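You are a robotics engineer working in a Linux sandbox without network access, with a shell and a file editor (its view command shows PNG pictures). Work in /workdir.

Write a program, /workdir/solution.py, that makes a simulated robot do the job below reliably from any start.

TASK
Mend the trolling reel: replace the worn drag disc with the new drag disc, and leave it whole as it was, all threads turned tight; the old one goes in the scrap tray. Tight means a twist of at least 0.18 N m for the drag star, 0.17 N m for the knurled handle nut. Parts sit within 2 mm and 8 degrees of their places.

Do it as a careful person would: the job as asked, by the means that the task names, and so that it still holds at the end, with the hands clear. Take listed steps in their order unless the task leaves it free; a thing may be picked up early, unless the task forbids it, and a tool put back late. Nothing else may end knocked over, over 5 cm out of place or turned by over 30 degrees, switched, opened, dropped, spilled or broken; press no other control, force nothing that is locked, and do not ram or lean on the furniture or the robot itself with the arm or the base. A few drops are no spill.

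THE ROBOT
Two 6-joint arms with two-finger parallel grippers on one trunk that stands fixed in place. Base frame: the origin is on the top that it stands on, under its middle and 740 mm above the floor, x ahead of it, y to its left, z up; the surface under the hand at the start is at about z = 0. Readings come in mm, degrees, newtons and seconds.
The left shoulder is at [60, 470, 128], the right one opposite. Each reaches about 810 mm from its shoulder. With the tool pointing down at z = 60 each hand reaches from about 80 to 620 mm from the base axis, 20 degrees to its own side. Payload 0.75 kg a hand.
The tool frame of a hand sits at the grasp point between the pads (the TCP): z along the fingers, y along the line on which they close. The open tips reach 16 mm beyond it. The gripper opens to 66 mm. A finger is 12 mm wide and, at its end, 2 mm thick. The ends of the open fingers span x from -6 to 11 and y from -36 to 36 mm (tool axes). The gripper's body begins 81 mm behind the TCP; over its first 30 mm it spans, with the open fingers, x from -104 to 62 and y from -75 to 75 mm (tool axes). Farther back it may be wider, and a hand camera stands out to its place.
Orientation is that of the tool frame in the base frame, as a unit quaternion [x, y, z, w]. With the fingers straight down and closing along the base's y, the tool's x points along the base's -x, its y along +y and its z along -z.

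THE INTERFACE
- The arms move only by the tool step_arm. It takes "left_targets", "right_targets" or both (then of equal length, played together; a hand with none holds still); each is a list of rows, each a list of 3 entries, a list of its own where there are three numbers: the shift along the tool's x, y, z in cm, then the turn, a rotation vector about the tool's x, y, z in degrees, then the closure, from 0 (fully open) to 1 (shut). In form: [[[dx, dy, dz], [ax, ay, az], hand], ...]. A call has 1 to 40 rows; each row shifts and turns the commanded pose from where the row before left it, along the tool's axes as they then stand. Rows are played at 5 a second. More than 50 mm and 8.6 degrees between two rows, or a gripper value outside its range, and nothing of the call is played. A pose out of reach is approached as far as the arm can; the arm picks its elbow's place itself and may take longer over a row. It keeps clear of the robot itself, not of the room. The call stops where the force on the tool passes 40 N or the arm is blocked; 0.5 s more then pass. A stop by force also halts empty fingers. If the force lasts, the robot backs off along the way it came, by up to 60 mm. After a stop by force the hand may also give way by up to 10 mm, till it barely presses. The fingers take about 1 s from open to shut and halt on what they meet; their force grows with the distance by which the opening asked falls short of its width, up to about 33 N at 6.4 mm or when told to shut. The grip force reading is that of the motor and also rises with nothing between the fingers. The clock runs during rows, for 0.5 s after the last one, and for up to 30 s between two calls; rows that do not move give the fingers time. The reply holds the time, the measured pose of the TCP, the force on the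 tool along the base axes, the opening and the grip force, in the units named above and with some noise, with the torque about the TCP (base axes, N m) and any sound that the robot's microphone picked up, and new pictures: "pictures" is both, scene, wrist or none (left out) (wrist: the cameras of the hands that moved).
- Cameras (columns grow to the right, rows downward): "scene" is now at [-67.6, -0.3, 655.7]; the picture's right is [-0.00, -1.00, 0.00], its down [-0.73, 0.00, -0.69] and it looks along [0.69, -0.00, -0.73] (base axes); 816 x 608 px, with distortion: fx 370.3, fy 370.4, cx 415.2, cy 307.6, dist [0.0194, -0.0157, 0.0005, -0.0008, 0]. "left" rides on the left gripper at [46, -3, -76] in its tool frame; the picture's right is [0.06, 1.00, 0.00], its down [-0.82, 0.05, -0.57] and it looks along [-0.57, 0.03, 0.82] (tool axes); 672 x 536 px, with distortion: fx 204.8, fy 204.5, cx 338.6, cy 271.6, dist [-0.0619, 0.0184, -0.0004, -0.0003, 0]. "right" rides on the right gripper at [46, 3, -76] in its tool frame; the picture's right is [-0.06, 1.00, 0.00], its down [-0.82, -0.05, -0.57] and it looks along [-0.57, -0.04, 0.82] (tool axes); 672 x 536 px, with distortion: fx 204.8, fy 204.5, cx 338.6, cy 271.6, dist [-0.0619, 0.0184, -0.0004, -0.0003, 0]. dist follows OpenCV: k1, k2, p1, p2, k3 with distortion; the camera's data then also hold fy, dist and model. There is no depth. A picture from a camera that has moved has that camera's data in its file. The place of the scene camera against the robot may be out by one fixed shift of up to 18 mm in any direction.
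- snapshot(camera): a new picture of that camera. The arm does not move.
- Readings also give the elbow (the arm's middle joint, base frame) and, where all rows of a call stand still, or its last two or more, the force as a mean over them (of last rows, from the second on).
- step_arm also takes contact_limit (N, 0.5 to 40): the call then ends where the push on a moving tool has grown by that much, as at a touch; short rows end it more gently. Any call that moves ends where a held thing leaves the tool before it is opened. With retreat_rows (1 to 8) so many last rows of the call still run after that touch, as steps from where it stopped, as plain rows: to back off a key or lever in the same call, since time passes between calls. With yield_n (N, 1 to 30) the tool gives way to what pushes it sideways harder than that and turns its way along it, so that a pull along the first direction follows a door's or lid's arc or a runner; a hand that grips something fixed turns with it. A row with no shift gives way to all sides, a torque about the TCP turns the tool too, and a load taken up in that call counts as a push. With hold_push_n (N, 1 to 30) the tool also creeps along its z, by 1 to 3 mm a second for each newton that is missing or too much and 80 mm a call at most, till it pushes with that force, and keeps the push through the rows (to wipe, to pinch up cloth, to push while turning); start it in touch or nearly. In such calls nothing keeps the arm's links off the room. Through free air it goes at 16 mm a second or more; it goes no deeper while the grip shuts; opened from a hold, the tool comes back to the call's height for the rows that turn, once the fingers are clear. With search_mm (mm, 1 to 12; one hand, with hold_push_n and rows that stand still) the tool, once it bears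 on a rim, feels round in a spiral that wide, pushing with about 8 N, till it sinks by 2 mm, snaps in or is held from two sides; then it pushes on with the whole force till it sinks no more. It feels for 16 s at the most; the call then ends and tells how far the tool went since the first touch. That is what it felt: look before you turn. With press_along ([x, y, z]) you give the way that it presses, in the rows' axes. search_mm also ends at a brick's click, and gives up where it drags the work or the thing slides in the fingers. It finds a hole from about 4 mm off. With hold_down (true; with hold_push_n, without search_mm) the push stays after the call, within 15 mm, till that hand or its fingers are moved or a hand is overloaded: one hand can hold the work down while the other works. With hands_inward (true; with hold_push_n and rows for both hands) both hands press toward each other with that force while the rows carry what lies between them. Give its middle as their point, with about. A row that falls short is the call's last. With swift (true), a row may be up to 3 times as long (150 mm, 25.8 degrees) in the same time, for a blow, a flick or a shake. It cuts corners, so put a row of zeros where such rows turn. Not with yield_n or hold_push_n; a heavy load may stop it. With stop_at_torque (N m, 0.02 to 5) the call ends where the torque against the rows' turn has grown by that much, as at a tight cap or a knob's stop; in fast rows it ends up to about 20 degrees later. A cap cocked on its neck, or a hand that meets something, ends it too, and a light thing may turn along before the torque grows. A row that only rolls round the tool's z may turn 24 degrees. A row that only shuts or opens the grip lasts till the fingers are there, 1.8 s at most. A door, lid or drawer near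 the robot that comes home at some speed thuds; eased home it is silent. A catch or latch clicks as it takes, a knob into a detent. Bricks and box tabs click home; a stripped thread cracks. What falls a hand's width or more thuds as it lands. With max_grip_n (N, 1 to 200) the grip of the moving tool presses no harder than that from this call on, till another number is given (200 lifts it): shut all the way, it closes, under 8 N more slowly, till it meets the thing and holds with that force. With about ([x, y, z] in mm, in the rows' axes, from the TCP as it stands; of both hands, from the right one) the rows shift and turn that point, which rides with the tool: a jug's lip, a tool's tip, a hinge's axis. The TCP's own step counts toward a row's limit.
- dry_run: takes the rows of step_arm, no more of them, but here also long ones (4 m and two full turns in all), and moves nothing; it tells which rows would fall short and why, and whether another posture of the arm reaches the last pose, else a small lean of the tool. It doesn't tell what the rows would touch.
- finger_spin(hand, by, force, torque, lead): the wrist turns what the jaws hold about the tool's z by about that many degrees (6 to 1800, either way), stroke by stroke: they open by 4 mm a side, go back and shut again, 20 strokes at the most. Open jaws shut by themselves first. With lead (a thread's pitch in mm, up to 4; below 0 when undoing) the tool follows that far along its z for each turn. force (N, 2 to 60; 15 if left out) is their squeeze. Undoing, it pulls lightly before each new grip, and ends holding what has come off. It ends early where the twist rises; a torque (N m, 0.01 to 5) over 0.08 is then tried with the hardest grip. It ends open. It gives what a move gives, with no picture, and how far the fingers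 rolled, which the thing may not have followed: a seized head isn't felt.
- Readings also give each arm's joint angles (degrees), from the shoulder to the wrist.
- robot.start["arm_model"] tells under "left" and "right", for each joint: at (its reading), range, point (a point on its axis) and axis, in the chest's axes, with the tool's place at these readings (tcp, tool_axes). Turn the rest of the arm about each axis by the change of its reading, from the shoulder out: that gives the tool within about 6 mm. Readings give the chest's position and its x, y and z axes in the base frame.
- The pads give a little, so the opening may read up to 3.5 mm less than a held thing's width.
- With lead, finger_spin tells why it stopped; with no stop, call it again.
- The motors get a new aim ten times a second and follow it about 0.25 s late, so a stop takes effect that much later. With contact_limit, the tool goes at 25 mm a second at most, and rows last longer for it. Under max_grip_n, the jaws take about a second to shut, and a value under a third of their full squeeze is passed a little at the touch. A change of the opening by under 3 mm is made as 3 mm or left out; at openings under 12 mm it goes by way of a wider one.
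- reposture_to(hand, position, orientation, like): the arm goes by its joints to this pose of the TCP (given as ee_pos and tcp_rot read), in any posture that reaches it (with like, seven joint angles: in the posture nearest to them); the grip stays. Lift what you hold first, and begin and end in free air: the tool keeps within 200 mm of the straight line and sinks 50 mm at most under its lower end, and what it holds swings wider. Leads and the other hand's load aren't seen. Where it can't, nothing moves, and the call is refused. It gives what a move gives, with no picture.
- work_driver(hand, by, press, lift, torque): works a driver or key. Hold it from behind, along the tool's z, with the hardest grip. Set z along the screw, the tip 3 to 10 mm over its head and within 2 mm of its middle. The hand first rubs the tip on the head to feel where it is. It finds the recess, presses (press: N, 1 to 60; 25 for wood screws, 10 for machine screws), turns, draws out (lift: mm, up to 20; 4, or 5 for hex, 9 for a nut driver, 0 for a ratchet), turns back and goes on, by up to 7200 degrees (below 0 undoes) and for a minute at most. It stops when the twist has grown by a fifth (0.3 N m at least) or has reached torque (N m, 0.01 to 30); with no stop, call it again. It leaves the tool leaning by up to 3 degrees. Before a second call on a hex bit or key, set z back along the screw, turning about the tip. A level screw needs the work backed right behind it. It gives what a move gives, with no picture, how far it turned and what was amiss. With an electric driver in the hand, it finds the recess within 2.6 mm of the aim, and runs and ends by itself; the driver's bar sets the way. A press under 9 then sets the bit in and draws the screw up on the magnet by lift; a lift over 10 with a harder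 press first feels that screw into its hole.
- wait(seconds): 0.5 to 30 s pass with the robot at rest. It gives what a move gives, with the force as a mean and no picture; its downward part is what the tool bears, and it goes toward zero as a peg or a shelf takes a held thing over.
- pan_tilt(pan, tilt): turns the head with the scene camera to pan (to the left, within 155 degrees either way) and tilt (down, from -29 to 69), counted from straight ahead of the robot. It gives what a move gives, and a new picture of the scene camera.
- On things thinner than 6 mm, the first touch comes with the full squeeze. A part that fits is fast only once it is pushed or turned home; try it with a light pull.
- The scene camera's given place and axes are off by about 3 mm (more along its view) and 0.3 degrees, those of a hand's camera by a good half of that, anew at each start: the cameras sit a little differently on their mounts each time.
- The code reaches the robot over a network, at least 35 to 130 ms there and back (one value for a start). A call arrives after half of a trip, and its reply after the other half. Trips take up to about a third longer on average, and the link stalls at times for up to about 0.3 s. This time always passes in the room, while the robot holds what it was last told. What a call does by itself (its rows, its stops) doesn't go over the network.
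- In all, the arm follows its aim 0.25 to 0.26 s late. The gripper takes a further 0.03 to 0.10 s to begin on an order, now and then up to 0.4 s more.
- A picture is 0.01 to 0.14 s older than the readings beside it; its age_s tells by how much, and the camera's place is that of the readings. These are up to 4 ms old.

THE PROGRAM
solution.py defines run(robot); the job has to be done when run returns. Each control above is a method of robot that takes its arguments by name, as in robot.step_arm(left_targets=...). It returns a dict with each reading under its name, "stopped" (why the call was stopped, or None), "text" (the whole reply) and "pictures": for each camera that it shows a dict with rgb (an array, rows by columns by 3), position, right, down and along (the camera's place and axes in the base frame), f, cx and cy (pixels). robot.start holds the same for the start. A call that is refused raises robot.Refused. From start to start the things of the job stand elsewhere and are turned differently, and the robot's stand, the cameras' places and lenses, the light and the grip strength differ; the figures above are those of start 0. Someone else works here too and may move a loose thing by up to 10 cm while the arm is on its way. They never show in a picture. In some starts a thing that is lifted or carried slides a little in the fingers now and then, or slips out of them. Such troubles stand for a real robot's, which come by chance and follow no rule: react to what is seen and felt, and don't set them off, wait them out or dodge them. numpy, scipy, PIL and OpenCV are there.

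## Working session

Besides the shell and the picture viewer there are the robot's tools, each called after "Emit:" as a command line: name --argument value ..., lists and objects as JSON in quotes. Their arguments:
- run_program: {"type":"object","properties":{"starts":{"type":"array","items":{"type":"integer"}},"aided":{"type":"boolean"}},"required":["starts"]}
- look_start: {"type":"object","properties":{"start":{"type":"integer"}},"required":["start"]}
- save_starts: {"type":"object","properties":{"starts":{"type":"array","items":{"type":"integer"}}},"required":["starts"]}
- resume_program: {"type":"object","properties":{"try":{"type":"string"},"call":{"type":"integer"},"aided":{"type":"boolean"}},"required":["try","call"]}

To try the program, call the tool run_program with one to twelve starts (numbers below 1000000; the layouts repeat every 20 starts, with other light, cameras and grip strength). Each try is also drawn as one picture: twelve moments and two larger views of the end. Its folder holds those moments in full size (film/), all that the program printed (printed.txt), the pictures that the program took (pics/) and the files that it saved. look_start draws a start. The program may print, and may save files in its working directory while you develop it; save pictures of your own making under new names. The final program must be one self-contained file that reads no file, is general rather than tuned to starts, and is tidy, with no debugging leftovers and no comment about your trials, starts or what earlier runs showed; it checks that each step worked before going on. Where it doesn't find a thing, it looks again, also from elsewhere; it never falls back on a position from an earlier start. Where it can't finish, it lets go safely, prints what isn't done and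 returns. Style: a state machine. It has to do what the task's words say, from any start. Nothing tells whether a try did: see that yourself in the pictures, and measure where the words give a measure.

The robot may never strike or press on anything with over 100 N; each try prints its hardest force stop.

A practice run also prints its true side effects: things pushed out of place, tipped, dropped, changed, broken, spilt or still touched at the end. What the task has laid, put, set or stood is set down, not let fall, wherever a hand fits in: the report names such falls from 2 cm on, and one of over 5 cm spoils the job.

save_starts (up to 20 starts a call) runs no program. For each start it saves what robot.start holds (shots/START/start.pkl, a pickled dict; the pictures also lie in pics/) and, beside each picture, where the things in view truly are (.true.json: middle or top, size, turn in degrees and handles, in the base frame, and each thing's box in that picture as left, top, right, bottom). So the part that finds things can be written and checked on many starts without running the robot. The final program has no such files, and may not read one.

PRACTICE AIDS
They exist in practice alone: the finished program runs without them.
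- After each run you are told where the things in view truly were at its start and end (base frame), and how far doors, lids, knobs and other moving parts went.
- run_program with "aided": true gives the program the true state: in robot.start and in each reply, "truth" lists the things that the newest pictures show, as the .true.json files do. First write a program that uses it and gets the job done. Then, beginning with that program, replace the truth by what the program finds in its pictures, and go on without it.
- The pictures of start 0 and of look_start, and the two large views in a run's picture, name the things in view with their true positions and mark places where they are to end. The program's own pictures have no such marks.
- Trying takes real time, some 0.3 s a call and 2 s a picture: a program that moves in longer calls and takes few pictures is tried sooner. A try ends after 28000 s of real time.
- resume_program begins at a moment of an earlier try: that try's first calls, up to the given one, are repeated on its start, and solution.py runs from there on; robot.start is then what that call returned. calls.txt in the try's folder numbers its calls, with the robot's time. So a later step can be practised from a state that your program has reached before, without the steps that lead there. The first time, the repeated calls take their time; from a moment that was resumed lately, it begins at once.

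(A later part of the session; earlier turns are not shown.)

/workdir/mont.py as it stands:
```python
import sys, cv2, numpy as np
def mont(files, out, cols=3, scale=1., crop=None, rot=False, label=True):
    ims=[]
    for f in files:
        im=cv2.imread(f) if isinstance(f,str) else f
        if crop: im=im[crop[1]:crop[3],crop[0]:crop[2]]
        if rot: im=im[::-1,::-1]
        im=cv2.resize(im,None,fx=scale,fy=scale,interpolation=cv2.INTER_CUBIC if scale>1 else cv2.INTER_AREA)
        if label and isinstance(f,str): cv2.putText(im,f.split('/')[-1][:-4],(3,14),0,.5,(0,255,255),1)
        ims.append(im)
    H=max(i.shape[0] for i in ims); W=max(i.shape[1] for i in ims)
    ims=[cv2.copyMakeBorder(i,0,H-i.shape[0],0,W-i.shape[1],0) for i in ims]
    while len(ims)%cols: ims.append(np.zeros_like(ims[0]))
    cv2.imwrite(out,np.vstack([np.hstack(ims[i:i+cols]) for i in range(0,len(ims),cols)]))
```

Emit:
run_program --starts '[0,5,19]' --aided true

```text
start 0: the program ran to its end; ended at 198 s after 141 calls; force stops 0; side effects: none; picture: runs/003_start0/film.png
truly, at the start (base frame, mm): new drag disc middle [262.0, 64.0, 19.0], turned -88.0 degrees; drag spring stack middle [300.0, 200.0, 118.0], turned -90.0 degrees; crank handle middle [300.0, 200.0, 160.0], turned -90.0 degrees; gear cover middle [300.0, 200.0, 99.0], turned -90.0 degrees; drag star middle [300.0, 200.0, 138.0], turned -90.0 degrees; knurled handle nut middle [300.0, 200.0, 160.0], turned -90.0 degrees; scrap tray top [372.0, -72.0, 4.0], turned -106.0 degrees; white stand middle [262.0, 64.0, 8.0], turned -88.0 degrees; leaflet middle [613.0, 183.0, 133.0], turned -98.0 degrees
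truly, at the end (base frame, mm): new drag disc middle [262.0, 64.0, 19.0], turned -88.0 degrees; drag spring stack middle [300.0, 200.0, 118.0], turned -90.0 degrees; crank handle middle [300.0, 200.0, 160.0], turned -90.0 degrees; gear cover middle [300.0, 200.0, 99.0], turned -90.0 degrees; drag star middle [300.0, 200.0, 138.0], turned -90.0 degrees; knurled handle nut middle [300.0, 200.0, 160.0], turned -90.0 degrees; scrap tray top [372.0, -72.0, 4.0], turned -106.0 degrees; white stand middle [262.0, 64.0, 8.0], turned -88.0 degrees; leaflet middle [613.0, 183.0, 133.0], turned -98.0 degrees; scrap tray middle [372.0, -72.0, 11.0], turned -106.0 degrees
 -6.3  4. ] m [0.13 0.1  0.06] w 22.8 q [48.6  0.8  0.  91.3 -0.2 88.2 48.7] None
 t 183.5 cmd [300. 200. 215.] got [300.5 198.4 215.6] d [ 0.5 -1.6  0.6] rot [0.34 0.   0.23] f [ 6.2 -6.2  3.8] m [0.08 0.1  0.01] w 22.8 q [48.6  0.8  0.  91.5 -0.2 88.  48.7] None
 t 184.7 cmd [300. 200. 214.] got [300.8 198.5 214.1] d [ 0.8 -1.5  0.1] rot [0.34 0.   0.23] f [ 4.6 -7.   3.9] m [0.09 0.04 0.01] w 22.8 q [48.6  0.8  0.  91.7 -0.2 87.7 48.7] None
 t 185.9 cmd [300. 200. 213.] got [300.8 198.4 214. ] d [ 0.8 -1.6  1. ] rot [ 0.34 -0.11  0.23] f [ 3.5 -5.   4. ] m [0.08 0.09 0.12] w 22.8 q [48.6  0.8  0.  91.8 -0.2 87.6 48.7] None
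 t 187.1 cmd [300. 200. 212.] got [301.  198.4 212.8] d [ 1.  -1.6  0.8] rot [ 0.23 -0.11  0.23] f [ 4.2 -5.6  4. ] m [0.07 0.09 0.07] w 22.8 q [48.6  0.8  0.  92.  -0.2 87.3 48.7] None
 t 188.2 cmd [300. 200. 211.] got [300.6 198.5 211.8] d [ 0.6 -1.5  0.8] rot [ 0.23 -0.11  0.23] f [ 4.5 -5.2  3.8] m [0.08 0.1  0.04] w 22.8 q [48.5  0.8  0.  92.2 -0.2 87.1 48.7] None
 t 189.4 cmd [300. 200. 210.] got [300.9 198.5 210.9] d [ 0.9 -1.5  0.9] rot [ 0.23 -0.11  0.23] f [ 3.9 -5.   3.5] m [0.06 0.06 0.05] w 22.8 q [48.5  0.8  0.  92.4 -0.2 86.9 48.7] None
 t 190.6 cmd [300. 200. 209.] got [300.5 198.7 210.1] d [ 0.5 -1.3  1.1] rot [ 0.23 -0.11  0.23] f [ 3.8 -5.4  3.3] m [0.11 0.09 0.03] w 22.8 q [48.5  0.8  0.  92.5 -0.2 86.8 48.7] None
 t 191.8 cmd [300. 200. 210.] got [300.4 198.8 210.1] d [ 0.4 -1.2  0.1] rot [ 0.34 -0.11  0.23] f [ 0.2 -1.  -0.2] m [-0.1  -0.08  0.09] w 22.8 q [48.5  0.8  0.  92.6 -0.2 86.9 48.7] None
 t 193.0 cmd [300. 200. 211.] got [300.4 198.9 210.1] d [ 0.4 -1.1 -0.9] rot [ 0.34 -0.11  0.23] f [-0.7 -0.9  0.8] m [-0.05 -0.11  0.05] w 22.8 q [48.5  0.8  0.  92.6 -0.2 86.9 48.7] None
 t 194.1 cmd [300. 200. 212.] got [300.4 199.2 210.1] d [ 0.4 -0.8 -1.9] rot [0.46 0.   0.23] f [-0.8 -0.3 -1.4] m [-0.04 -0.07  0.07] w 22.8 q [48.5  0.8  0.  92.6 -0.2 87.  48.7] None
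 t 195.3 cmd [300. 200. 213.] got [300.  199.6 210.2] d [ 0.  -0.4 -2.8] rot [0.46 0.23 0.23] f [-0.1  0.  -2.5] m [-0.05 -0.06  0.02] w 22.8 q [48.5  0.8  0.  92.5 -0.2 87.2 48.7] None
 t 196.5 cmd [300. 200. 214.] got [299.2 200.4 210.3] d [-0.8  0.4 -3.7] rot [0.69 0.34 0.23] f [-3.9  3.6 -5.3] m [-0.09 -0.09  0.07] w 22.8 q [48.5  0.8  0.  92.5 -0.2 87.5 48.7] None
 t 197.7 cmd [300. 200. 215.] got [298.8 200.9 210.6] d [-1.2  0.9 -4.4] rot [0.8  0.46 0.23] f [-2.6  2.5 -4.8] m [-0.09 -0.04  0.09] w 22.8 q [48.5  0.8  0.  92.5 -0.2 87.7 48.7] None

start 5: the program ran to its end; ended at 216 s after 141 calls; force stops 0; side effects: none; picture: runs/003_start5/film.png
truly, at the start (base frame, mm): new drag disc middle [327.0, -55.0, 19.0], turned -87.0 degrees; drag spring stack middle [250.0, 100.0, 118.0], turned -90.0 degrees; crank handle middle [250.0, 100.0, 160.0], turned -90.0 degrees; gear cover middle [250.0, 100.0, 99.0], turned -90.0 degrees; drag star middle [250.0, 100.0, 138.0], turned -90.0 degrees; knurled handle nut middle [250.0, 100.0, 160.0], turned -90.0 degrees; scrap tray top [248.0, -180.0, 4.0], turned -109.0 degrees; leaflet middle [514.0, 129.0, 133.0], turned -81.0 degrees; white stand middle [327.0, -55.0, 8.0], turned -87.0 degrees; scrap tray middle [248.0, -180.0, 11.0], turned -109.0 degrees
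truly, at the end (base frame, mm): new drag disc middle [327.0, -55.0, 19.0], turned -87.0 degrees; drag spring stack middle [250.0, 100.0, 118.0], turned -90.0 degrees; crank handle middle [250.0, 100.0, 160.0], turned -90.0 degrees; gear cover middle [250.0, 100.0, 99.0], turned -90.0 degrees; drag star middle [250.0, 100.0, 138.0], turned -90.0 degrees; knurled handle nut middle [250.0, 100.0, 160.0], turned -90.0 degrees; scrap tray top [248.0, -180.0, 4.0], turned -109.0 degrees; white stand middle [327.0, -55.0, 8.0], turned -87.0 degrees; leaflet middle [514.0, 129.0, 133.0], turned -81.0 degrees; scrap tray middle [248.0, -180.0, 11.0], turned -109.0 degrees
 4.3] m [0.14 0.04 0.06] w 23.5 q [63.1 11.6  0.  77.2 -0.2 91.1 63.4] None
 t 201.2 cmd [250. 100. 215.] got [250.2  97.1 214.7] d [ 0.2 -2.9 -0.3] rot [ 0.11 -0.23  0.34] f [ 3.3 -6.3  3.7] m [0.09 0.06 0.08] w 23.5 q [63.1 11.6  0.  77.6 -0.2 90.8 63.4] None
 t 202.5 cmd [250. 100. 214.] got [250.1  97.7 213.5] d [ 0.1 -2.3 -0.5] rot [ 0.11 -0.23  0.34] f [ 3.8 -8.6  4. ] m [0.11 0.06 0.04] w 23.5 q [63.1 11.6  0.  77.8 -0.2 90.7 63.4] None
 t 203.7 cmd [250. 100. 213.] got [249.8  97.8 211.6] d [-0.2 -2.2 -1.4] rot [ 0.23 -0.23  0.34] f [ 5.4 -9.1  3. ] m [0.11 0.05 0.02] w 23.5 q [63.1 11.5  0.  78.2 -0.2 90.4 63.4] None
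 t 204.9 cmd [250. 100. 212.] got [249.9  98.1 210.6] d [-0.1 -1.9 -1.4] rot [ 0.34 -0.23  0.34] f [ 4.3 -9.5  3.9] m [0.11 0.08 0.06] w 23.5 q [63.1 11.5  0.  78.4 -0.2 90.2 63.4] None
 t 206.2 cmd [250. 100. 211.] got [249.7  98.1 209.5] d [-0.3 -1.9 -1.5] rot [ 0.34 -0.23  0.34] f [ 2.5 -5.9  2.5] m [0.12 0.02 0.01] w 23.5 q [63.1 11.5  0.  78.6 -0.2 90.1 63.4] None
 t 207.4 cmd [250. 100. 210.] got [249.9  97.8 209.4] d [-0.1 -2.2 -0.6] rot [ 0.23 -0.23  0.34] f [ 3.3 -7.5  3.8] m [0.12 0.07 0.  ] w 23.5 q [63.1 11.5  0.  78.7 -0.2 89.9 63.4] None
 t 208.6 cmd [250. 100. 209.] got [249.9  97.7 208.1] d [-0.1 -2.3 -0.9] rot [ 0.23 -0.23  0.34] f [ 2.9 -7.2  3.3] m [0.13 0.05 0.11] w 23.5 q [63.1 11.5  0.  79.  -0.2 89.6 63.4] None
 t 209.9 cmd [250. 100. 210.] got [249.8  97.8 208. ] d [-0.2 -2.2 -2. ] rot [ 0.23 -0.23  0.34] f [ 3.9 -7.2  2.4] m [ 0.   -0.05  0.07] w 23.5 q [63.1 11.5  0.  79.  -0.2 89.6 63.4] None
 t 211.1 cmd [250. 100. 211.] got [249.7  98.1 208.1] d [-0.3 -1.9 -2.9] rot [ 0.34 -0.23  0.34] f [ 2.2 -5.5  1. ] m [-0.08 -0.07  0.08] w 23.5 q [63.1 11.5  0.  79.  -0.2 89.7 63.4] None
 t 212.3 cmd [250. 100. 212.] got [249.   99.5 208.4] d [-1.  -0.5 -3.6] rot [0.57 0.   0.34] f [-2.8  4.3 -4.8] m [-0.11 -0.06  0.05] w 23.5 q [63.1 11.4  0.  79.  -0.2 90.2 63.4] None
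 t 213.6 cmd [250. 100. 213.] got [249.1  99.5 209.2] d [-0.9 -0.5 -3.8] rot [0.57 0.   0.34] f [-2.   4.4 -4.3] m [-0.15 -0.07  0.  ] w 23.5 q [63.1 11.4  0.  78.8 -0.2 90.3 63.4] None
 t 214.8 cmd [250. 100. 214.] got [249.   99.7 209.5] d [-1.  -0.3 -4.5] rot [0.57 0.   0.34] f [ 0.   2.4 -4.6] m [-0.14 -0.04  0.05] w 23.5 q [63.1 11.4  0.  78.8 -0.2 90.4 63.4] None
 t 216.1 cmd [250. 100. 215.] got [249.   99.6 210. ] d [-1.  -0.4 -5. ] rot [0.57 0.   0.34] f [-1.   1.8 -3.5] m [-0.13 -0.05  0.06] w 23.5 q [63.1 11.4  0.  78.7 -0.2 90.4 63.4] None

start 19: the program ran to its end; ended at 194 s after 141 calls; force stops 0; side effects: none; picture: runs/003_start19/film.png
truly, at the start (base frame, mm): new drag disc middle [244.0, -148.0, 19.0], turned -88.0 degrees; drag spring stack middle [300.0, 50.0, 118.0], turned -90.0 degrees; crank handle middle [300.0, 50.0, 160.0], turned -90.0 degrees; gear cover middle [300.0, 50.0, 99.0], turned -90.0 degrees; drag star middle [300.0, 50.0, 138.0], turned -90.0 degrees; knurled handle nut middle [300.0, 50.0, 160.0], turned -90.0 degrees; scrap tray top [324.0, -261.0, 4.0], turned -114.0 degrees; white stand middle [244.0, -148.0, 8.0], turned -88.0 degrees; scrap tray middle [324.0, -261.0, 11.0], turned -114.0 degrees; leaflet middle [615.0, -48.0, 133.0], turned -87.0 degrees
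truly, at the end (base frame, mm): new drag disc middle [244.0, -148.0, 19.0], turned -88.0 degrees; drag spring stack middle [300.0, 50.0, 118.0], turned -90.0 degrees; crank handle middle [300.0, 50.0, 160.0], turned -90.0 degrees; gear cover middle [300.0, 50.0, 99.0], turned -90.0 degrees; drag star middle [300.0, 50.0, 138.0], turned -90.0 degrees; knurled handle nut middle [300.0, 50.0, 160.0], turned -90.0 degrees; scrap tray top [324.0, -261.0, 4.0], turned -114.0 degrees; white stand middle [244.0, -148.0, 8.0], turned -88.0 degrees; leaflet middle [615.0, -48.0, 133.0], turned -87.0 degrees; scrap tray middle [324.0, -261.0, 11.0], turned -114.0 degrees
7   4.9] m [0.11 0.08 0.02] w 23.2 q [60.2 27.1  0.  54.5  0.2 99.  60.4] None
 t 180.3 cmd [300.  50. 215.] got [300.3  49.9 210.1] d [ 0.3 -0.1 -4.9] rot [0.46 0.46 0.34] f [  6.2 -12.2   4.3] m [0.13 0.11 0.03] w 23.2 q [60.2 27.   0.  55.   0.2 98.7 60.4] None
 t 181.4 cmd [300.  50. 214.] got [300.3  49.7 210.1] d [ 0.3 -0.3 -3.9] rot [0.46 0.46 0.34] f [ 4.1 -6.6  2.6] m [ 0.1   0.04 -0.04] w 23.2 q [60.2 27.   0.  55.   0.2 98.6 60.4] None
 t 182.6 cmd [300.  50. 213.] got [300.2  49.9 208.5] d [ 0.2 -0.1 -4.5] rot [0.57 0.46 0.34] f [  6.5 -11.7   4.4] m [0.13 0.06 0.  ] w 23.2 q [60.2 27.   0.  55.4  0.2 98.4 60.4] None
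 t 183.8 cmd [300.  50. 212.] got [300.4  49.8 206.9] d [ 0.4 -0.2 -5.1] rot [0.46 0.46 0.34] f [  6.7 -11.3   3.8] m [ 0.06  0.05 -0.02] w 23.2 q [60.2 27.   0.  55.6  0.2 98.1 60.4] None
 t 184.9 cmd [300.  50. 211.] got [300.3  50.  205.5] d [ 0.3  0.  -5.5] rot [0.57 0.46 0.34] f [  7.2 -12.9   3.6] m [0.13 0.09 0.  ] w 23.2 q [60.2 27.   0.  56.   0.2 97.8 60.4] None
 t 186.1 cmd [300.  50. 210.] got [300.2  49.8 204.1] d [ 0.2 -0.2 -5.9] rot [0.57 0.57 0.34] f [  8.1 -13.1   4.6] m [0.12 0.1  0.01] w 23.2 q [60.2 26.9  0.  56.3  0.2 97.6 60.4] None
 t 187.3 cmd [300.  50. 209.] got [300.3  49.9 202.3] d [ 0.3 -0.1 -6.7] rot [0.69 0.57 0.23] f [  7.6 -13.6   4.2] m [ 0.12  0.04 -0.02] w 23.2 q [60.2 26.9  0.  56.7  0.2 97.3 60.4] None
 t 188.4 cmd [300.  50. 210.] got [300.1  50.3 202.5] d [ 0.1  0.3 -7.5] rot [0.8  0.69 0.34] f [ 0.8 -2.2 -1.5] m [-0.1  -0.07  0.04] w 23.2 q [60.2 26.9  0.  56.7  0.2 97.4 60.4] None
 t 189.6 cmd [300.  50. 211.] got [299.9  51.1 202.6] d [-0.1  1.1 -8.4] rot [0.92 0.69 0.34] f [ 0.3 -0.3 -4.2] m [-0.1  -0.08 -0.03] w 23.2 q [60.1 26.9  0.  56.7  0.2 97.6 60.4] None
 t 190.8 cmd [300.  50. 212.] got [299.5  51.5 203.7] d [-0.5  1.5 -8.3] rot [1.03 0.8  0.34] f [-1.6  2.4 -5.9] m [-0.1  -0.07  0.  ] w 23.2 q [60.1 26.9  0.  56.5  0.2 97.9 60.4] None
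 t 191.9 cmd [300.  50. 213.] got [299.5  51.5 204.1] d [-0.5  1.5 -8.9] rot [1.03 0.8  0.34] f [-0.6  0.8 -3.9] m [-0.12 -0.05  0.01] w 23.2 q [60.1 26.8  0.  56.5  0.2 97.9 60.4] None
 t 193.2 cmd [300.  50. 214.] got [299.7  51.2 207.8] d [-0.3  1.2 -6.2] rot [0.69 0.57 0.23] f [-2.4  4.3 -5.8] m [-0.15 -0.07  0.04] w 23.2 q [60.1 26.8  0.  55.8  0.2 98.4 60.4] None
 t 194.4 cmd [300.  50. 215.] got [299.6  51.1 209.4] d [-0.4  1.1 -5.6] rot [0.57 0.57 0.23] f [ 2.  -3.2 -0.1] m [0.01 0.02 0.02] w 23.2 q [60.1 26.8  0.  55.5  0.2 98.6 60.4] None
```

View /workdir/v/a.png

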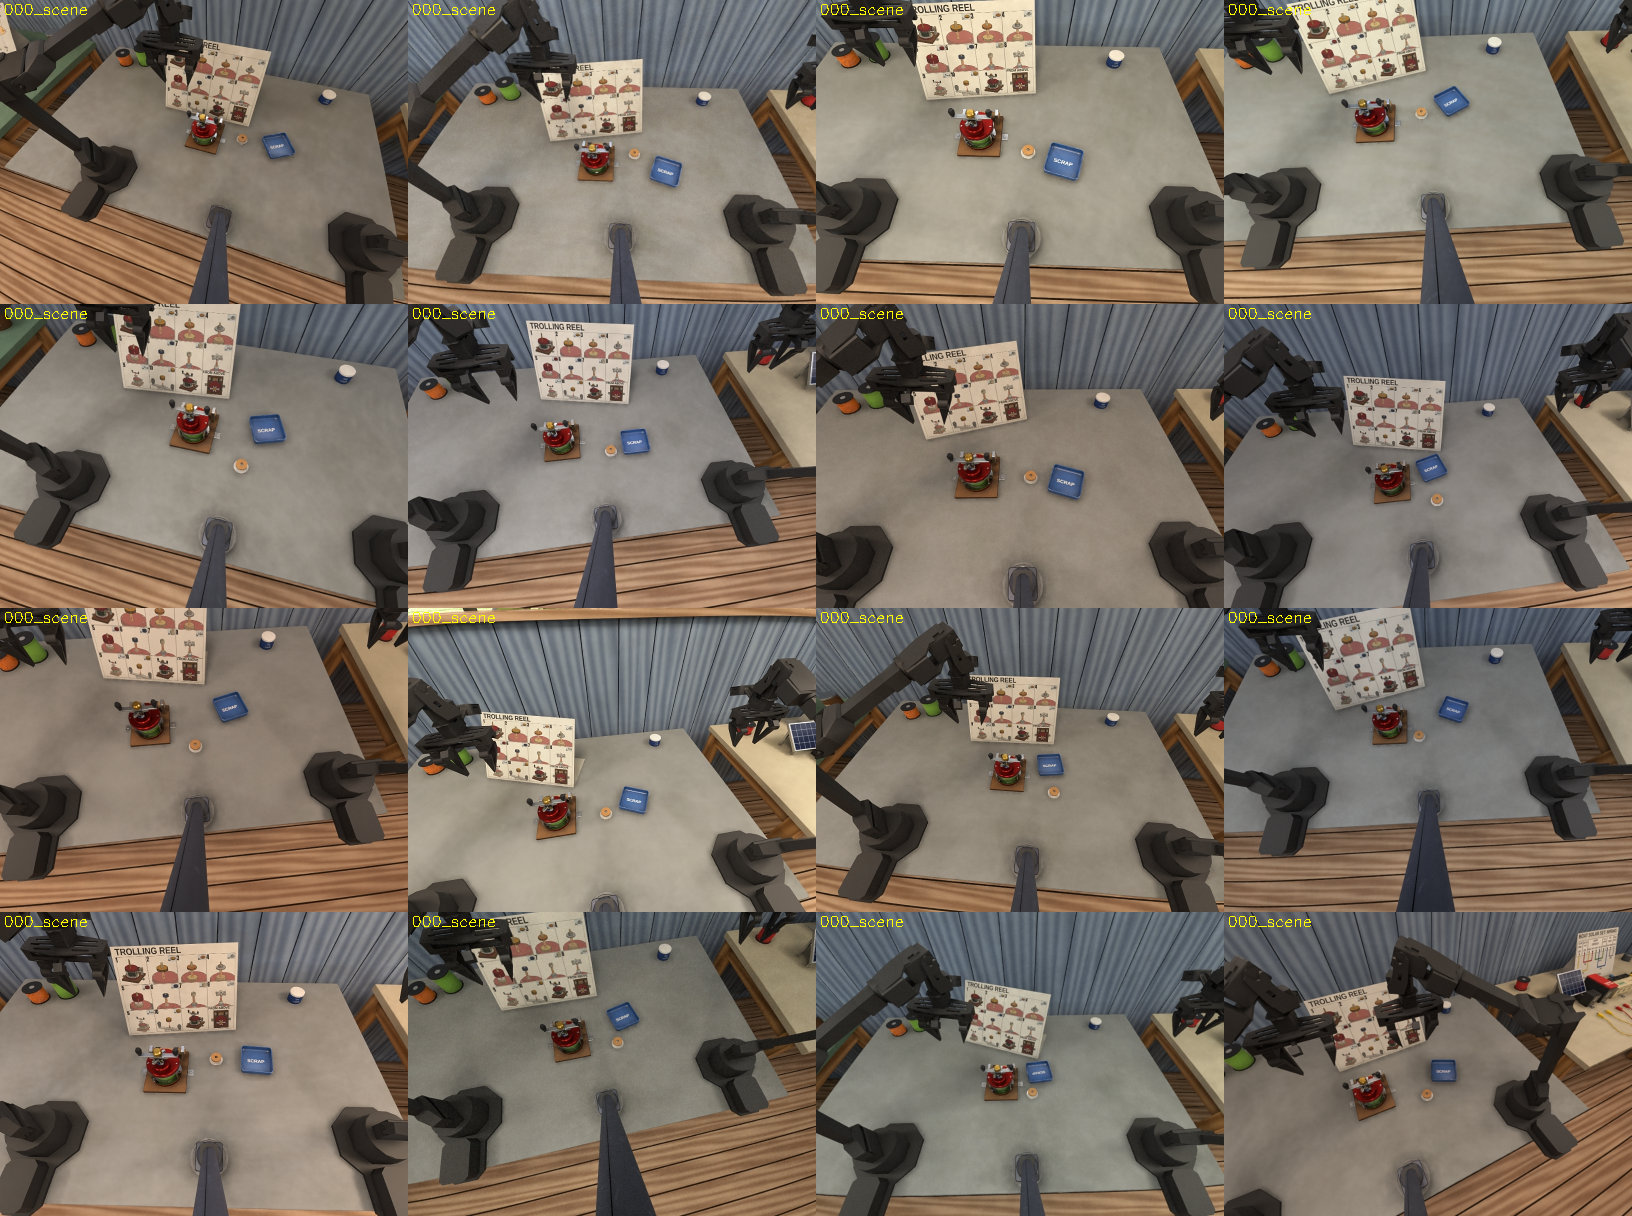

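```bash
cd /workdir; cat > cam.py <<'EOF'
import numpy as np, cv2, json, pickle
from scipy.spatial.transform import Rotation as Rot
np.set_printoptions(precision=2, suppress=True, linewidth=200)
class Cam:
    def __init__(s, d):
        s.rgb = d['rgb']; s.p = np.array(d['position'], float)
        R = np.array([d['right'], d['down'], d['along']], float).T
        u, _, v = np.linalg.svd(R); s.R = u @ v
        s.K = np.array([[d['f'], 0, d['cx']], [0, d.get('fy', d['f']), d['cy']], [0, 0, 1.]]); s.D = np.array(d['dist'], float)
    def proj(s, P, R=None, p=None):
        R = s.R if R is None else R; p = s.p if p is None else p
        Q = (np.asarray(P, float) - p) @ R
        z = np.maximum(Q[..., 2], 1e-3); x = Q[..., 0] / z; y = Q[..., 1] / z
        r2 = np.minimum(x * x + y * y, 8); k1, k2, p1, p2, k3 = s.D
        g = 1 + r2 * (k1 + r2 * (k2 + r2 * k3))
        return np.stack([s.K[0, 0] * (x * g + 2 * p1 * x * y + p2 * (r2 + 2 * x * x)) + s.K[0, 2], s.K[1, 1] * (y * g + p1 * (r2 + 2 * y * y) + 2 * p2 * x * y) + s.K[1, 2]], -1)
    def ray(s, uv):
        uv = np.asarray(uv, float).reshape(-1, 1, 2)
        n = cv2.undistortPointsIter(uv, s.K, s.D, None, None, (3, 30, 1e-6)).reshape(-1, 2)
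        return np.c_[n, np.ones(len(n))] @ s.R.T
    def onz(s, uv, z):
        d = s.ray(uv); return s.p + d * ((z - s.p[2]) / d[:, 2:3])
def load(f):
    d = json.load(open(f[:-4] + '.json')); d['rgb'] = cv2.imread(f)[:, :, ::-1].copy(); return d
EOF
python3 -c "
from cam import *
from mont import *
P='runs/002_start0/pics/'
outs=[]
for n,z in (('013',12),('013',88),('011',12),('015',88)):
    c=Cam(load(P+n+'_left.png'))
    g=np.mgrid[-100:110:0.4,-85:85:0.4]
    X=np.stack([300+g[0],200+g[1],g[0]*0+z],-1)
    uv=c.proj(X).astype(np.float32)
    im=cv2.remap(c.rgb[:,:,::-1],uv[...,0],uv[...,1],cv2.INTER_CUBIC)
    for k in range(0,im.shape[0],25): im[k,::3]=(0,255,0) if k!=250 else (255,0,0)
    for k in range(12,im.shape[1],25): im[::3,k]=(0,255,0) if k!=212 else (255,0,0)
    outs.append(im)
mont(outs,'v/a.png',4)
"
```

```text
(no output)
```

View /workdir/v/a.png

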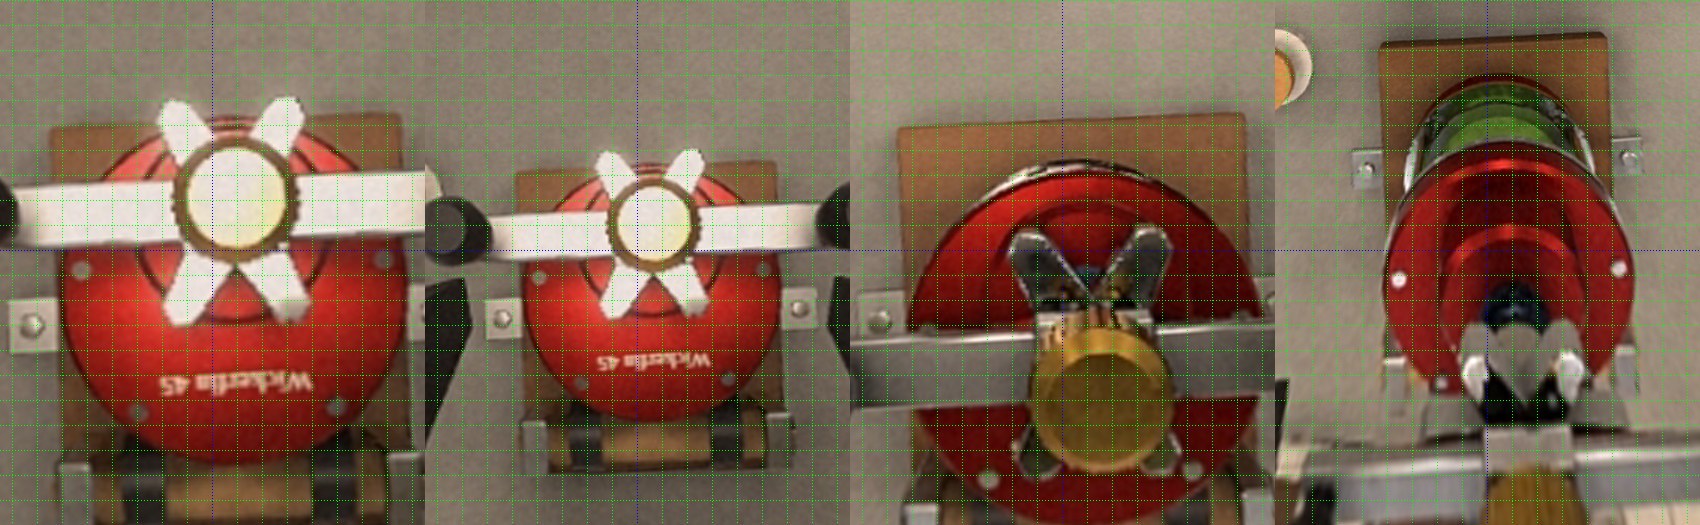

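```bash
cd /workdir; python3 -c "
from cam import *
from mont import *
outs=[]
for s in (0,5,19):
    st,L=pickle.load(open(f'runs/003_start{s}/log.pkl','rb'))
    L=[r for r in L if r['pictures']]
    print(len(L), sum(r['cmd'][2] for r in L), {k:v for k,v in L[0]['pictures']['left'].items() if k in('f','fy','cx','cy','dist')})
    im=L[34]['pictures']['left']['rgb'][:,:,::-1]
    outs.append(cv2.resize(im[90:300,240:440],None,fx=3,fy=3,interpolation=cv2.INTER_CUBIC))
mont(outs,'v/a.png',3)
"
```

```text
39 0 {'f': 204.8, 'cx': 338.6, 'cy': 271.6, 'fy': 204.5, 'dist': array([-0.06,  0.02, -0.  , -0.  ,  0.  ])}
39 1 {'f': 204.8, 'cx': 338.6, 'cy': 271.6, 'fy': 204.5, 'dist': array([-0.06,  0.02, -0.  , -0.  ,  0.  ])}
39 13 {'f': 204.8, 'cx': 338.6, 'cy': 271.6, 'fy': 204.5, 'dist': array([-0.06,  0.02, -0.  , -0.  ,  0.  ])}
```

View /workdir/v/a.png

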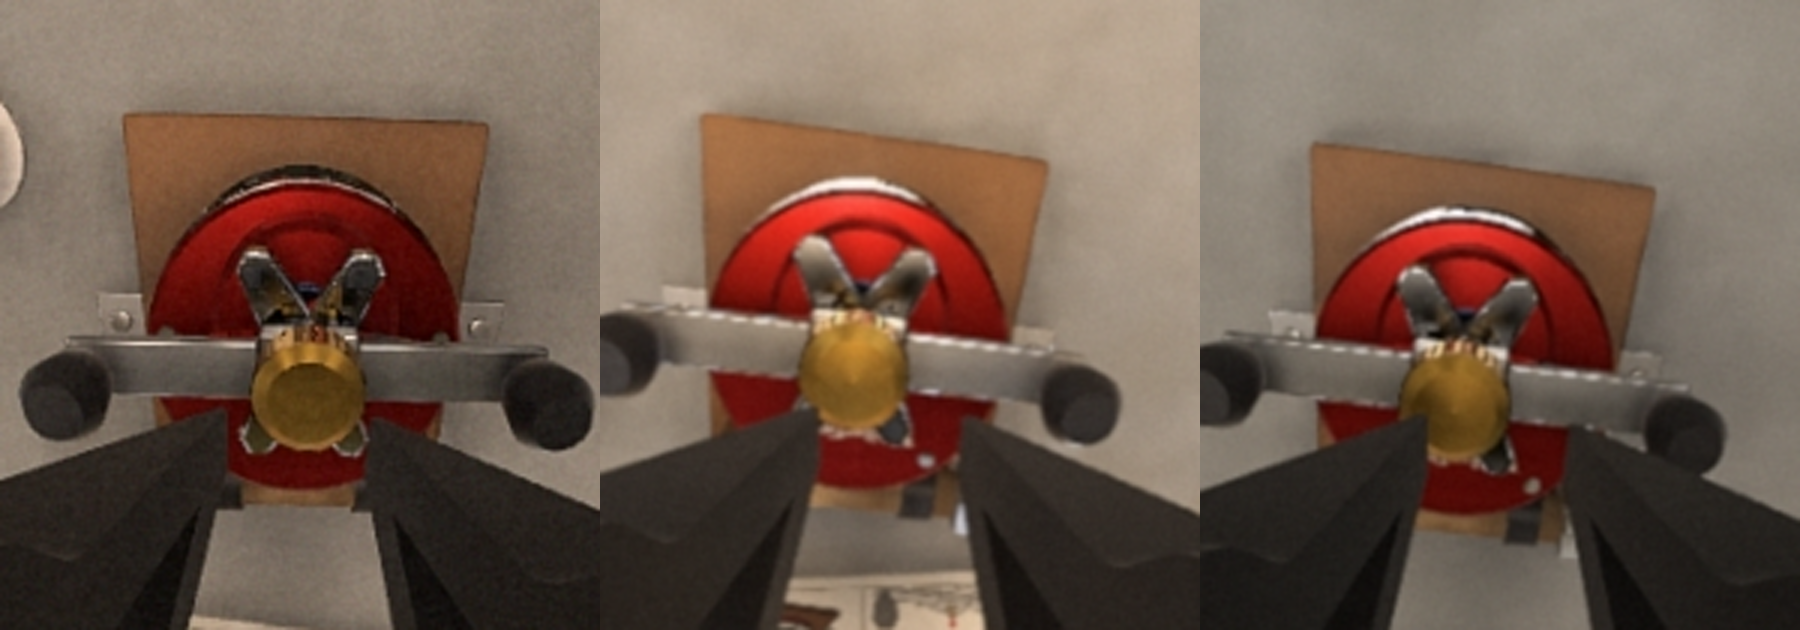

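```bash
cd /workdir; cat > fit0.py <<'EOF'
from cam import *
from scipy.optimize import least_squares
from scipy.ndimage import map_coordinates
def balance(rgb):
    im = rgb.astype(np.float32)
    top = im[:200:4, ::4].reshape(-1, 3)
    s = top.sum(1); ok = (top.max(1) - top.min(1) < 0.35 * top.max(1)) & (s > 180)
    return im / np.median(top[ok], 0)
def ring(c, r, z, n=72):
    a = np.arange(n) * 2 * np.pi / n
    return np.c_[c[0] + r * np.cos(a), c[1] + r * np.sin(a), np.full(n, z)]
def outline(cam, P, R, p, gap=2.5):
    """convex silhouette: returns (i, j, t) with the point = P[i]*(1-t)+P[j]*t"""
    Q = (P - p) @ R
    if Q[:, 2].min() < 10: return None
    n = (Q[:, :2] / Q[:, 2:] * cam.K[0, 0]).astype(np.float32)
    h = cv2.convexHull(n, returnPoints=False).ravel()
    I, J, T = [], [], []
    for i, j in zip(h, np.roll(h, -1)):
        L = np.linalg.norm(n[i] - n[j]); k = int(min(80, max(1, round(L / gap))))
        t = (np.arange(k) + .5) / k
        if L > 12: t = t[(t * L > 2.5) & ((1 - t) * L > 2.5)]
        I += [i] * len(t); J += [j] * len(t); T += list(t)
    I, J, T = np.array(I), np.array(J), np.array(T)[:, None]
    X = P[I] * (1 - T) + P[J] * T
    uv = cam.proj(X, R, p); d = cam.proj(X + (P[J] - P[I]) * 1e-3, R, p) - uv
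    nn = np.c_[d[:, 1], -d[:, 0]]; nn /= np.linalg.norm(nn, axis=1)[:, None] + 1e-12
    return I, J, T, uv, nn
def sample(im, uv, nn, ts):
    g = (uv[:, None] + nn[:, None] * ts[None, :, None]).astype(np.float32)
    return cv2.remap(im, g[..., 0], g[..., 1], cv2.INTER_LINEAR, borderMode=cv2.BORDER_CONSTANT)
def classes(c):
    R, G, B = c[..., 0], c[..., 1], c[..., 2]; S = R + G + B + 1e-3
    red = (R > 0.52 * S) & (G - B < 0.22 * (R - B)) & (R - G > 0.1)
    wood = (R - B > 0.18 * S) & (G - B > 0.25 * (R - B)) & (G - B < 0.58 * (R - B)) & (S > 0.45)
    grey = (c.max(-1) - c.min(-1) < 0.07 * S) & (S > 1.2)
    gold = (R - B > 0.25 * S) & (G - B > 0.5 * (R - B)) & (G < R) & (S > 0.45)
    dark = (S < 1.0) & (c.max(-1) - c.min(-1) < 0.09)
    return dict(red=red, wood=wood, grey=grey, gold=gold, dark=dark)
FEAT = dict(wood=np.array([1, 0, -1.]), red=np.array([.26, -.63, .37]), gold=np.array([0, 1, -1.]))
def edges(im, uv, nn, kind, L):
    ts = np.arange(-L - 3, L + 3.01, .5)
    c = sample(im, uv, nn, ts); k = classes(c)
    ins = k[kind].astype(np.float32)
    out = {'wood': k['grey'], 'red': ~k['red'] & ~k['dark'], 'gold': ~k['gold'] & ~k['dark']}[kind].astype(np.float32)
    m = len(ts) - 12
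    sc = sum(ins[:, a:a + m] for a in range(0, 4)) + sum(out[:, a:a + m] for a in range(9, 13))
    f = c @ FEAT[kind]
    if kind == 'red': f = f / (c.sum(-1) + .3)
    g = f[:, 4:4 + m] - f[:, 8:8 + m]
    score = np.where(sc >= 7, g, -1)
    b = score.argmax(1); ar = np.arange(len(b))
    ok = score[ar, b] > 0
    W = f[ar[:, None], b[:, None] + np.arange(13)]
    hi, lo = W[:, 1:3].mean(1), W[:, 10:12].mean(1)
    ok &= hi - lo > 0.02
    fr = ((W[:, 3:10] - lo[:, None]) / np.maximum(hi - lo, 1e-3)[:, None]).sum(1)
    t = ts[b + 6] + (fr - 3.5) * .5
    return t, ok
G0 = dict(x0=-52., x1=128., hw=70., zb=12., cx=18., rt=49., rs=52., zc=85., zl=76., rn=12.5, rnt=9.5, znc=165.)
def bodies(g):
    base = np.array([[x, y, z] for x in (g['x0'], g['x1']) for y in (-g['hw'], g['hw']) for z in (0, g['zb'])])
    c = (g['cx'], 0)
    plate = np.vstack([ring(c, g['rt'], 88), ring(c, g['rs'], g['zc']), ring(c, g['rs'], g['zl'])])
    nut = np.vstack([ring((0, 0), g['rnt'], 168, 32), ring((0, 0), g['rn'], g['znc'], 32)])
    return [('wood', base), ('red', plate), ('gold', nut)]
def moved(R, p, x, piv):
    dR = Rot.from_rotvec(x[:3] * np.pi / 180).as_matrix()
    return dR @ R, piv + dR @ (p - piv) + x[3:]
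def measure(cam, im, B, R, p, L):
    M = []
    for bi, (kind, P) in enumerate(B):
        o = outline(cam, P, R, p)
        if o is None: continue
        I, J, T, uv, nn = o
        t, ok = edges(im, uv, nn, kind, L)
        if kind == 'gold': ok &= (I >= 32) | (J < 32)
        M.append((bi, I[ok], J[ok], T[ok], (uv + nn * t[:, None])[ok], nn[ok]))
    return M
def resid(cam, B, M, R, p):
    return np.concatenate([((cam.proj(B[bi][1][I] * (1 - T) + B[bi][1][J] * T, R, p) - e) * nn).sum(1) for bi, I, J, T, e, nn in M])
def coarse(cam, im, B, R, p):
    k = classes(cv2.blur(im, (3, 3)))
    T = np.zeros(im.shape[:2], np.float32); T2 = T.copy()
    cv2.fillConvexPoly(T2, cv2.convexHull(cam.proj(B[0][1], R, p).astype(np.int32)), 1)
    cv2.fillConvexPoly(T, cv2.convexHull(cam.proj(B[1][1], R, p).astype(np.int32)), 1)
    T2[T > 0] = 0
    pad = lambda a: cv2.copyMakeBorder(a.astype(np.float32), 40, 40, 40, 40, 0)
    s = cv2.matchTemplate(pad(k['red'] - .5 * k['grey'] - k['wood'] * 1.), T, cv2.TM_CCORR) + cv2.matchTemplate(pad(k['wood'] * 1. - k['grey']), T2, cv2.TM_CCORR)
    d = np.array(cv2.minMaxLoc(s)[3]) - 40
    u = cam.proj(B[1][1].mean(0), R, p)
    a, b = cam.ray([u + d, u]) @ cam.R @ R.T
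    return Rot.align_vectors([b], [a])[0].as_matrix() @ R, p
def pose(cam, im, B, R, p, Ls=(8, 6, 4, 2, 2)):
    for L in Ls:
        M = measure(cam, im, B, R, p, L)
        r = least_squares(lambda x: np.r_[resid(cam, B, M, *moved(R, p, x, p)), x * .05], np.zeros(6), loss='cauchy', f_scale=L / 5)
        R, p = moved(R, p, r.x, p)
    return R, p, M
def draw(cam, B, M, R, p, s=4, box=None):
    u = cam.proj(B[1][1].mean(0), R, p).astype(int)
    x0, y0 = max(0, u[0] - 100), max(0, u[1] - 100)
    im = cv2.resize(cam.rgb[y0:y0 + 200, x0:x0 + 200, ::-1], None, fx=s, fy=s, interpolation=cv2.INTER_CUBIC)
    f = lambda q: tuple(np.round((q - [x0, y0] + .5) * s - .5).astype(int))
    for _, P in B:
        for q in outline(cam, P, R, p)[3]: cv2.circle(im, f(q), 0, (255, 255, 0), -1)
    for m in M:
        for q in m[4]: cv2.circle(im, f(q), 1, (0, 255, 0), -1)
    return im
if __name__ == '__main__':
    from mont import mont
    import scipy.sparse as sp
    D = []
    g = dict(G0)
    for s, C in ((0, [300, 200, 0]), (5, [250, 100, 0]), (19, [300, 50, 0])):
        st, L = pickle.load(open(f'runs/003_start{s}/log.pkl', 'rb'))
        for r in L:
            if not r['pictures']: continue
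            cam = Cam(r['pictures']['left']); im = balance(cam.rgb); B = bodies(g)
            R, p = coarse(cam, im, B, cam.R, cam.p - C)
            R, p, M = pose(cam, im, B, R, p)
            D.append(dict(s=s, C=np.array(C), cam=cam, im=im, R=R, p=p, M=M, r={k: v for k, v in r.items() if k != 'pictures'}))
    keys = [k for k in g if k not in ('rn', 'rnt')]
    for it in range(4):
        for sub in range(4):
            B = bodies(g); A = np.zeros((len(keys),) * 2); b = np.zeros(len(keys)); rec = []
            Bs = [bodies({**g, k: g[k] + .01}) for k in keys]
            for d in D:
                r0 = resid(d['cam'], B, d['M'], d['R'], d['p']); w = 1 / (1 + (r0 / .3) ** 2)
                Jg = np.array([(resid(d['cam'], Bk, d['M'], d['R'], d['p']) - r0) / .01 for Bk in Bs]).T
                Jp = np.array([(resid(d['cam'], B, d['M'], *moved(d['R'], d['p'], e * .01, d['p'])) - r0) / .01 for e in np.eye(6)]).T
                Hi = np.linalg.inv(Jp.T @ (Jp * w[:, None]) + np.eye(6) * .01); X = Jg.T @ (Jp * w[:, None])
                A += Jg.T @ (Jg * w[:, None]) - X @ Hi @ X.T; gp = Jp.T @ (w * r0); b += Jg.T @ (w * r0) - X @ Hi @ gp
                rec.append((Hi, X, gp))
            A += np.eye(len(keys)) * .5
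            i = keys.index('hw'); A[i, i] += 1e5
            dg = -np.linalg.solve(A, b)
            for k, v in zip(keys, dg): g[k] += v
            for d, (Hi, X, gp) in zip(D, rec): d['R'], d['p'] = moved(d['R'], d['p'], -Hi @ (gp + X.T @ dg), d['p'])
        B = bodies(g)
        for d in D: d['R'], d['p'], d['M'] = pose(d['cam'], d['im'], B, d['R'], d['p'], (4, 2))
        print({k: round(float(v), 2) for k, v in g.items()}, np.median([np.median(abs(resid(d['cam'], B, d['M'], d['R'], d['p']))) for d in D]))
    mont([draw(d['cam'], B, d['M'], d['R'], d['p'], 3) for d in (D[2], D[3], D[10], D[39 + 12], D[39 + 34], D[78 + 9])], 'v/a.png', 3)
    for d in D: del d['im']
    pickle.dump((g, D), open('fit0.pkl', 'wb'))
EOF
time python3 fit0.py
```

```text
{'x0': -49.33, 'x1': 129.6, 'hw': 70.0, 'zb': 11.47, 'cx': 18.74, 'rt': 48.99, 'rs': 52.23, 'zc': 84.33, 'zl': 81.53, 'rn': 12.5, 'rnt': 9.5, 'znc': 163.52} 0.16114393478319608
{'x0': -49.0, 'x1': 127.3, 'hw': 70.0, 'zb': 11.52, 'cx': 18.8, 'rt': 49.89, 'rs': 52.25, 'zc': 84.64, 'zl': 83.87, 'rn': 12.5, 'rnt': 9.5, 'znc': 163.65} 0.1558952989729535
{'x0': -48.96, 'x1': 125.56, 'hw': 70.0, 'zb': 11.46, 'cx': 18.8, 'rt': 50.05, 'rs': 52.27, 'zc': 84.55, 'zl': 84.42, 'rn': 12.5, 'rnt': 9.5, 'znc': 163.58} 0.15557753325626641
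{'x0': -48.93, 'x1': 125.13, 'hw': 70.0, 'zb': 11.36, 'cx': 18.82, 'rt': 50.11, 'rs': 52.27, 'zc': 84.43, 'zl': 84.5, 'rn': 12.5, 'rnt': 9.5, 'znc': 163.49} 0.1576098101960473
real	0m32.624s
user	0m31.696s
sys	0m1.016s
```

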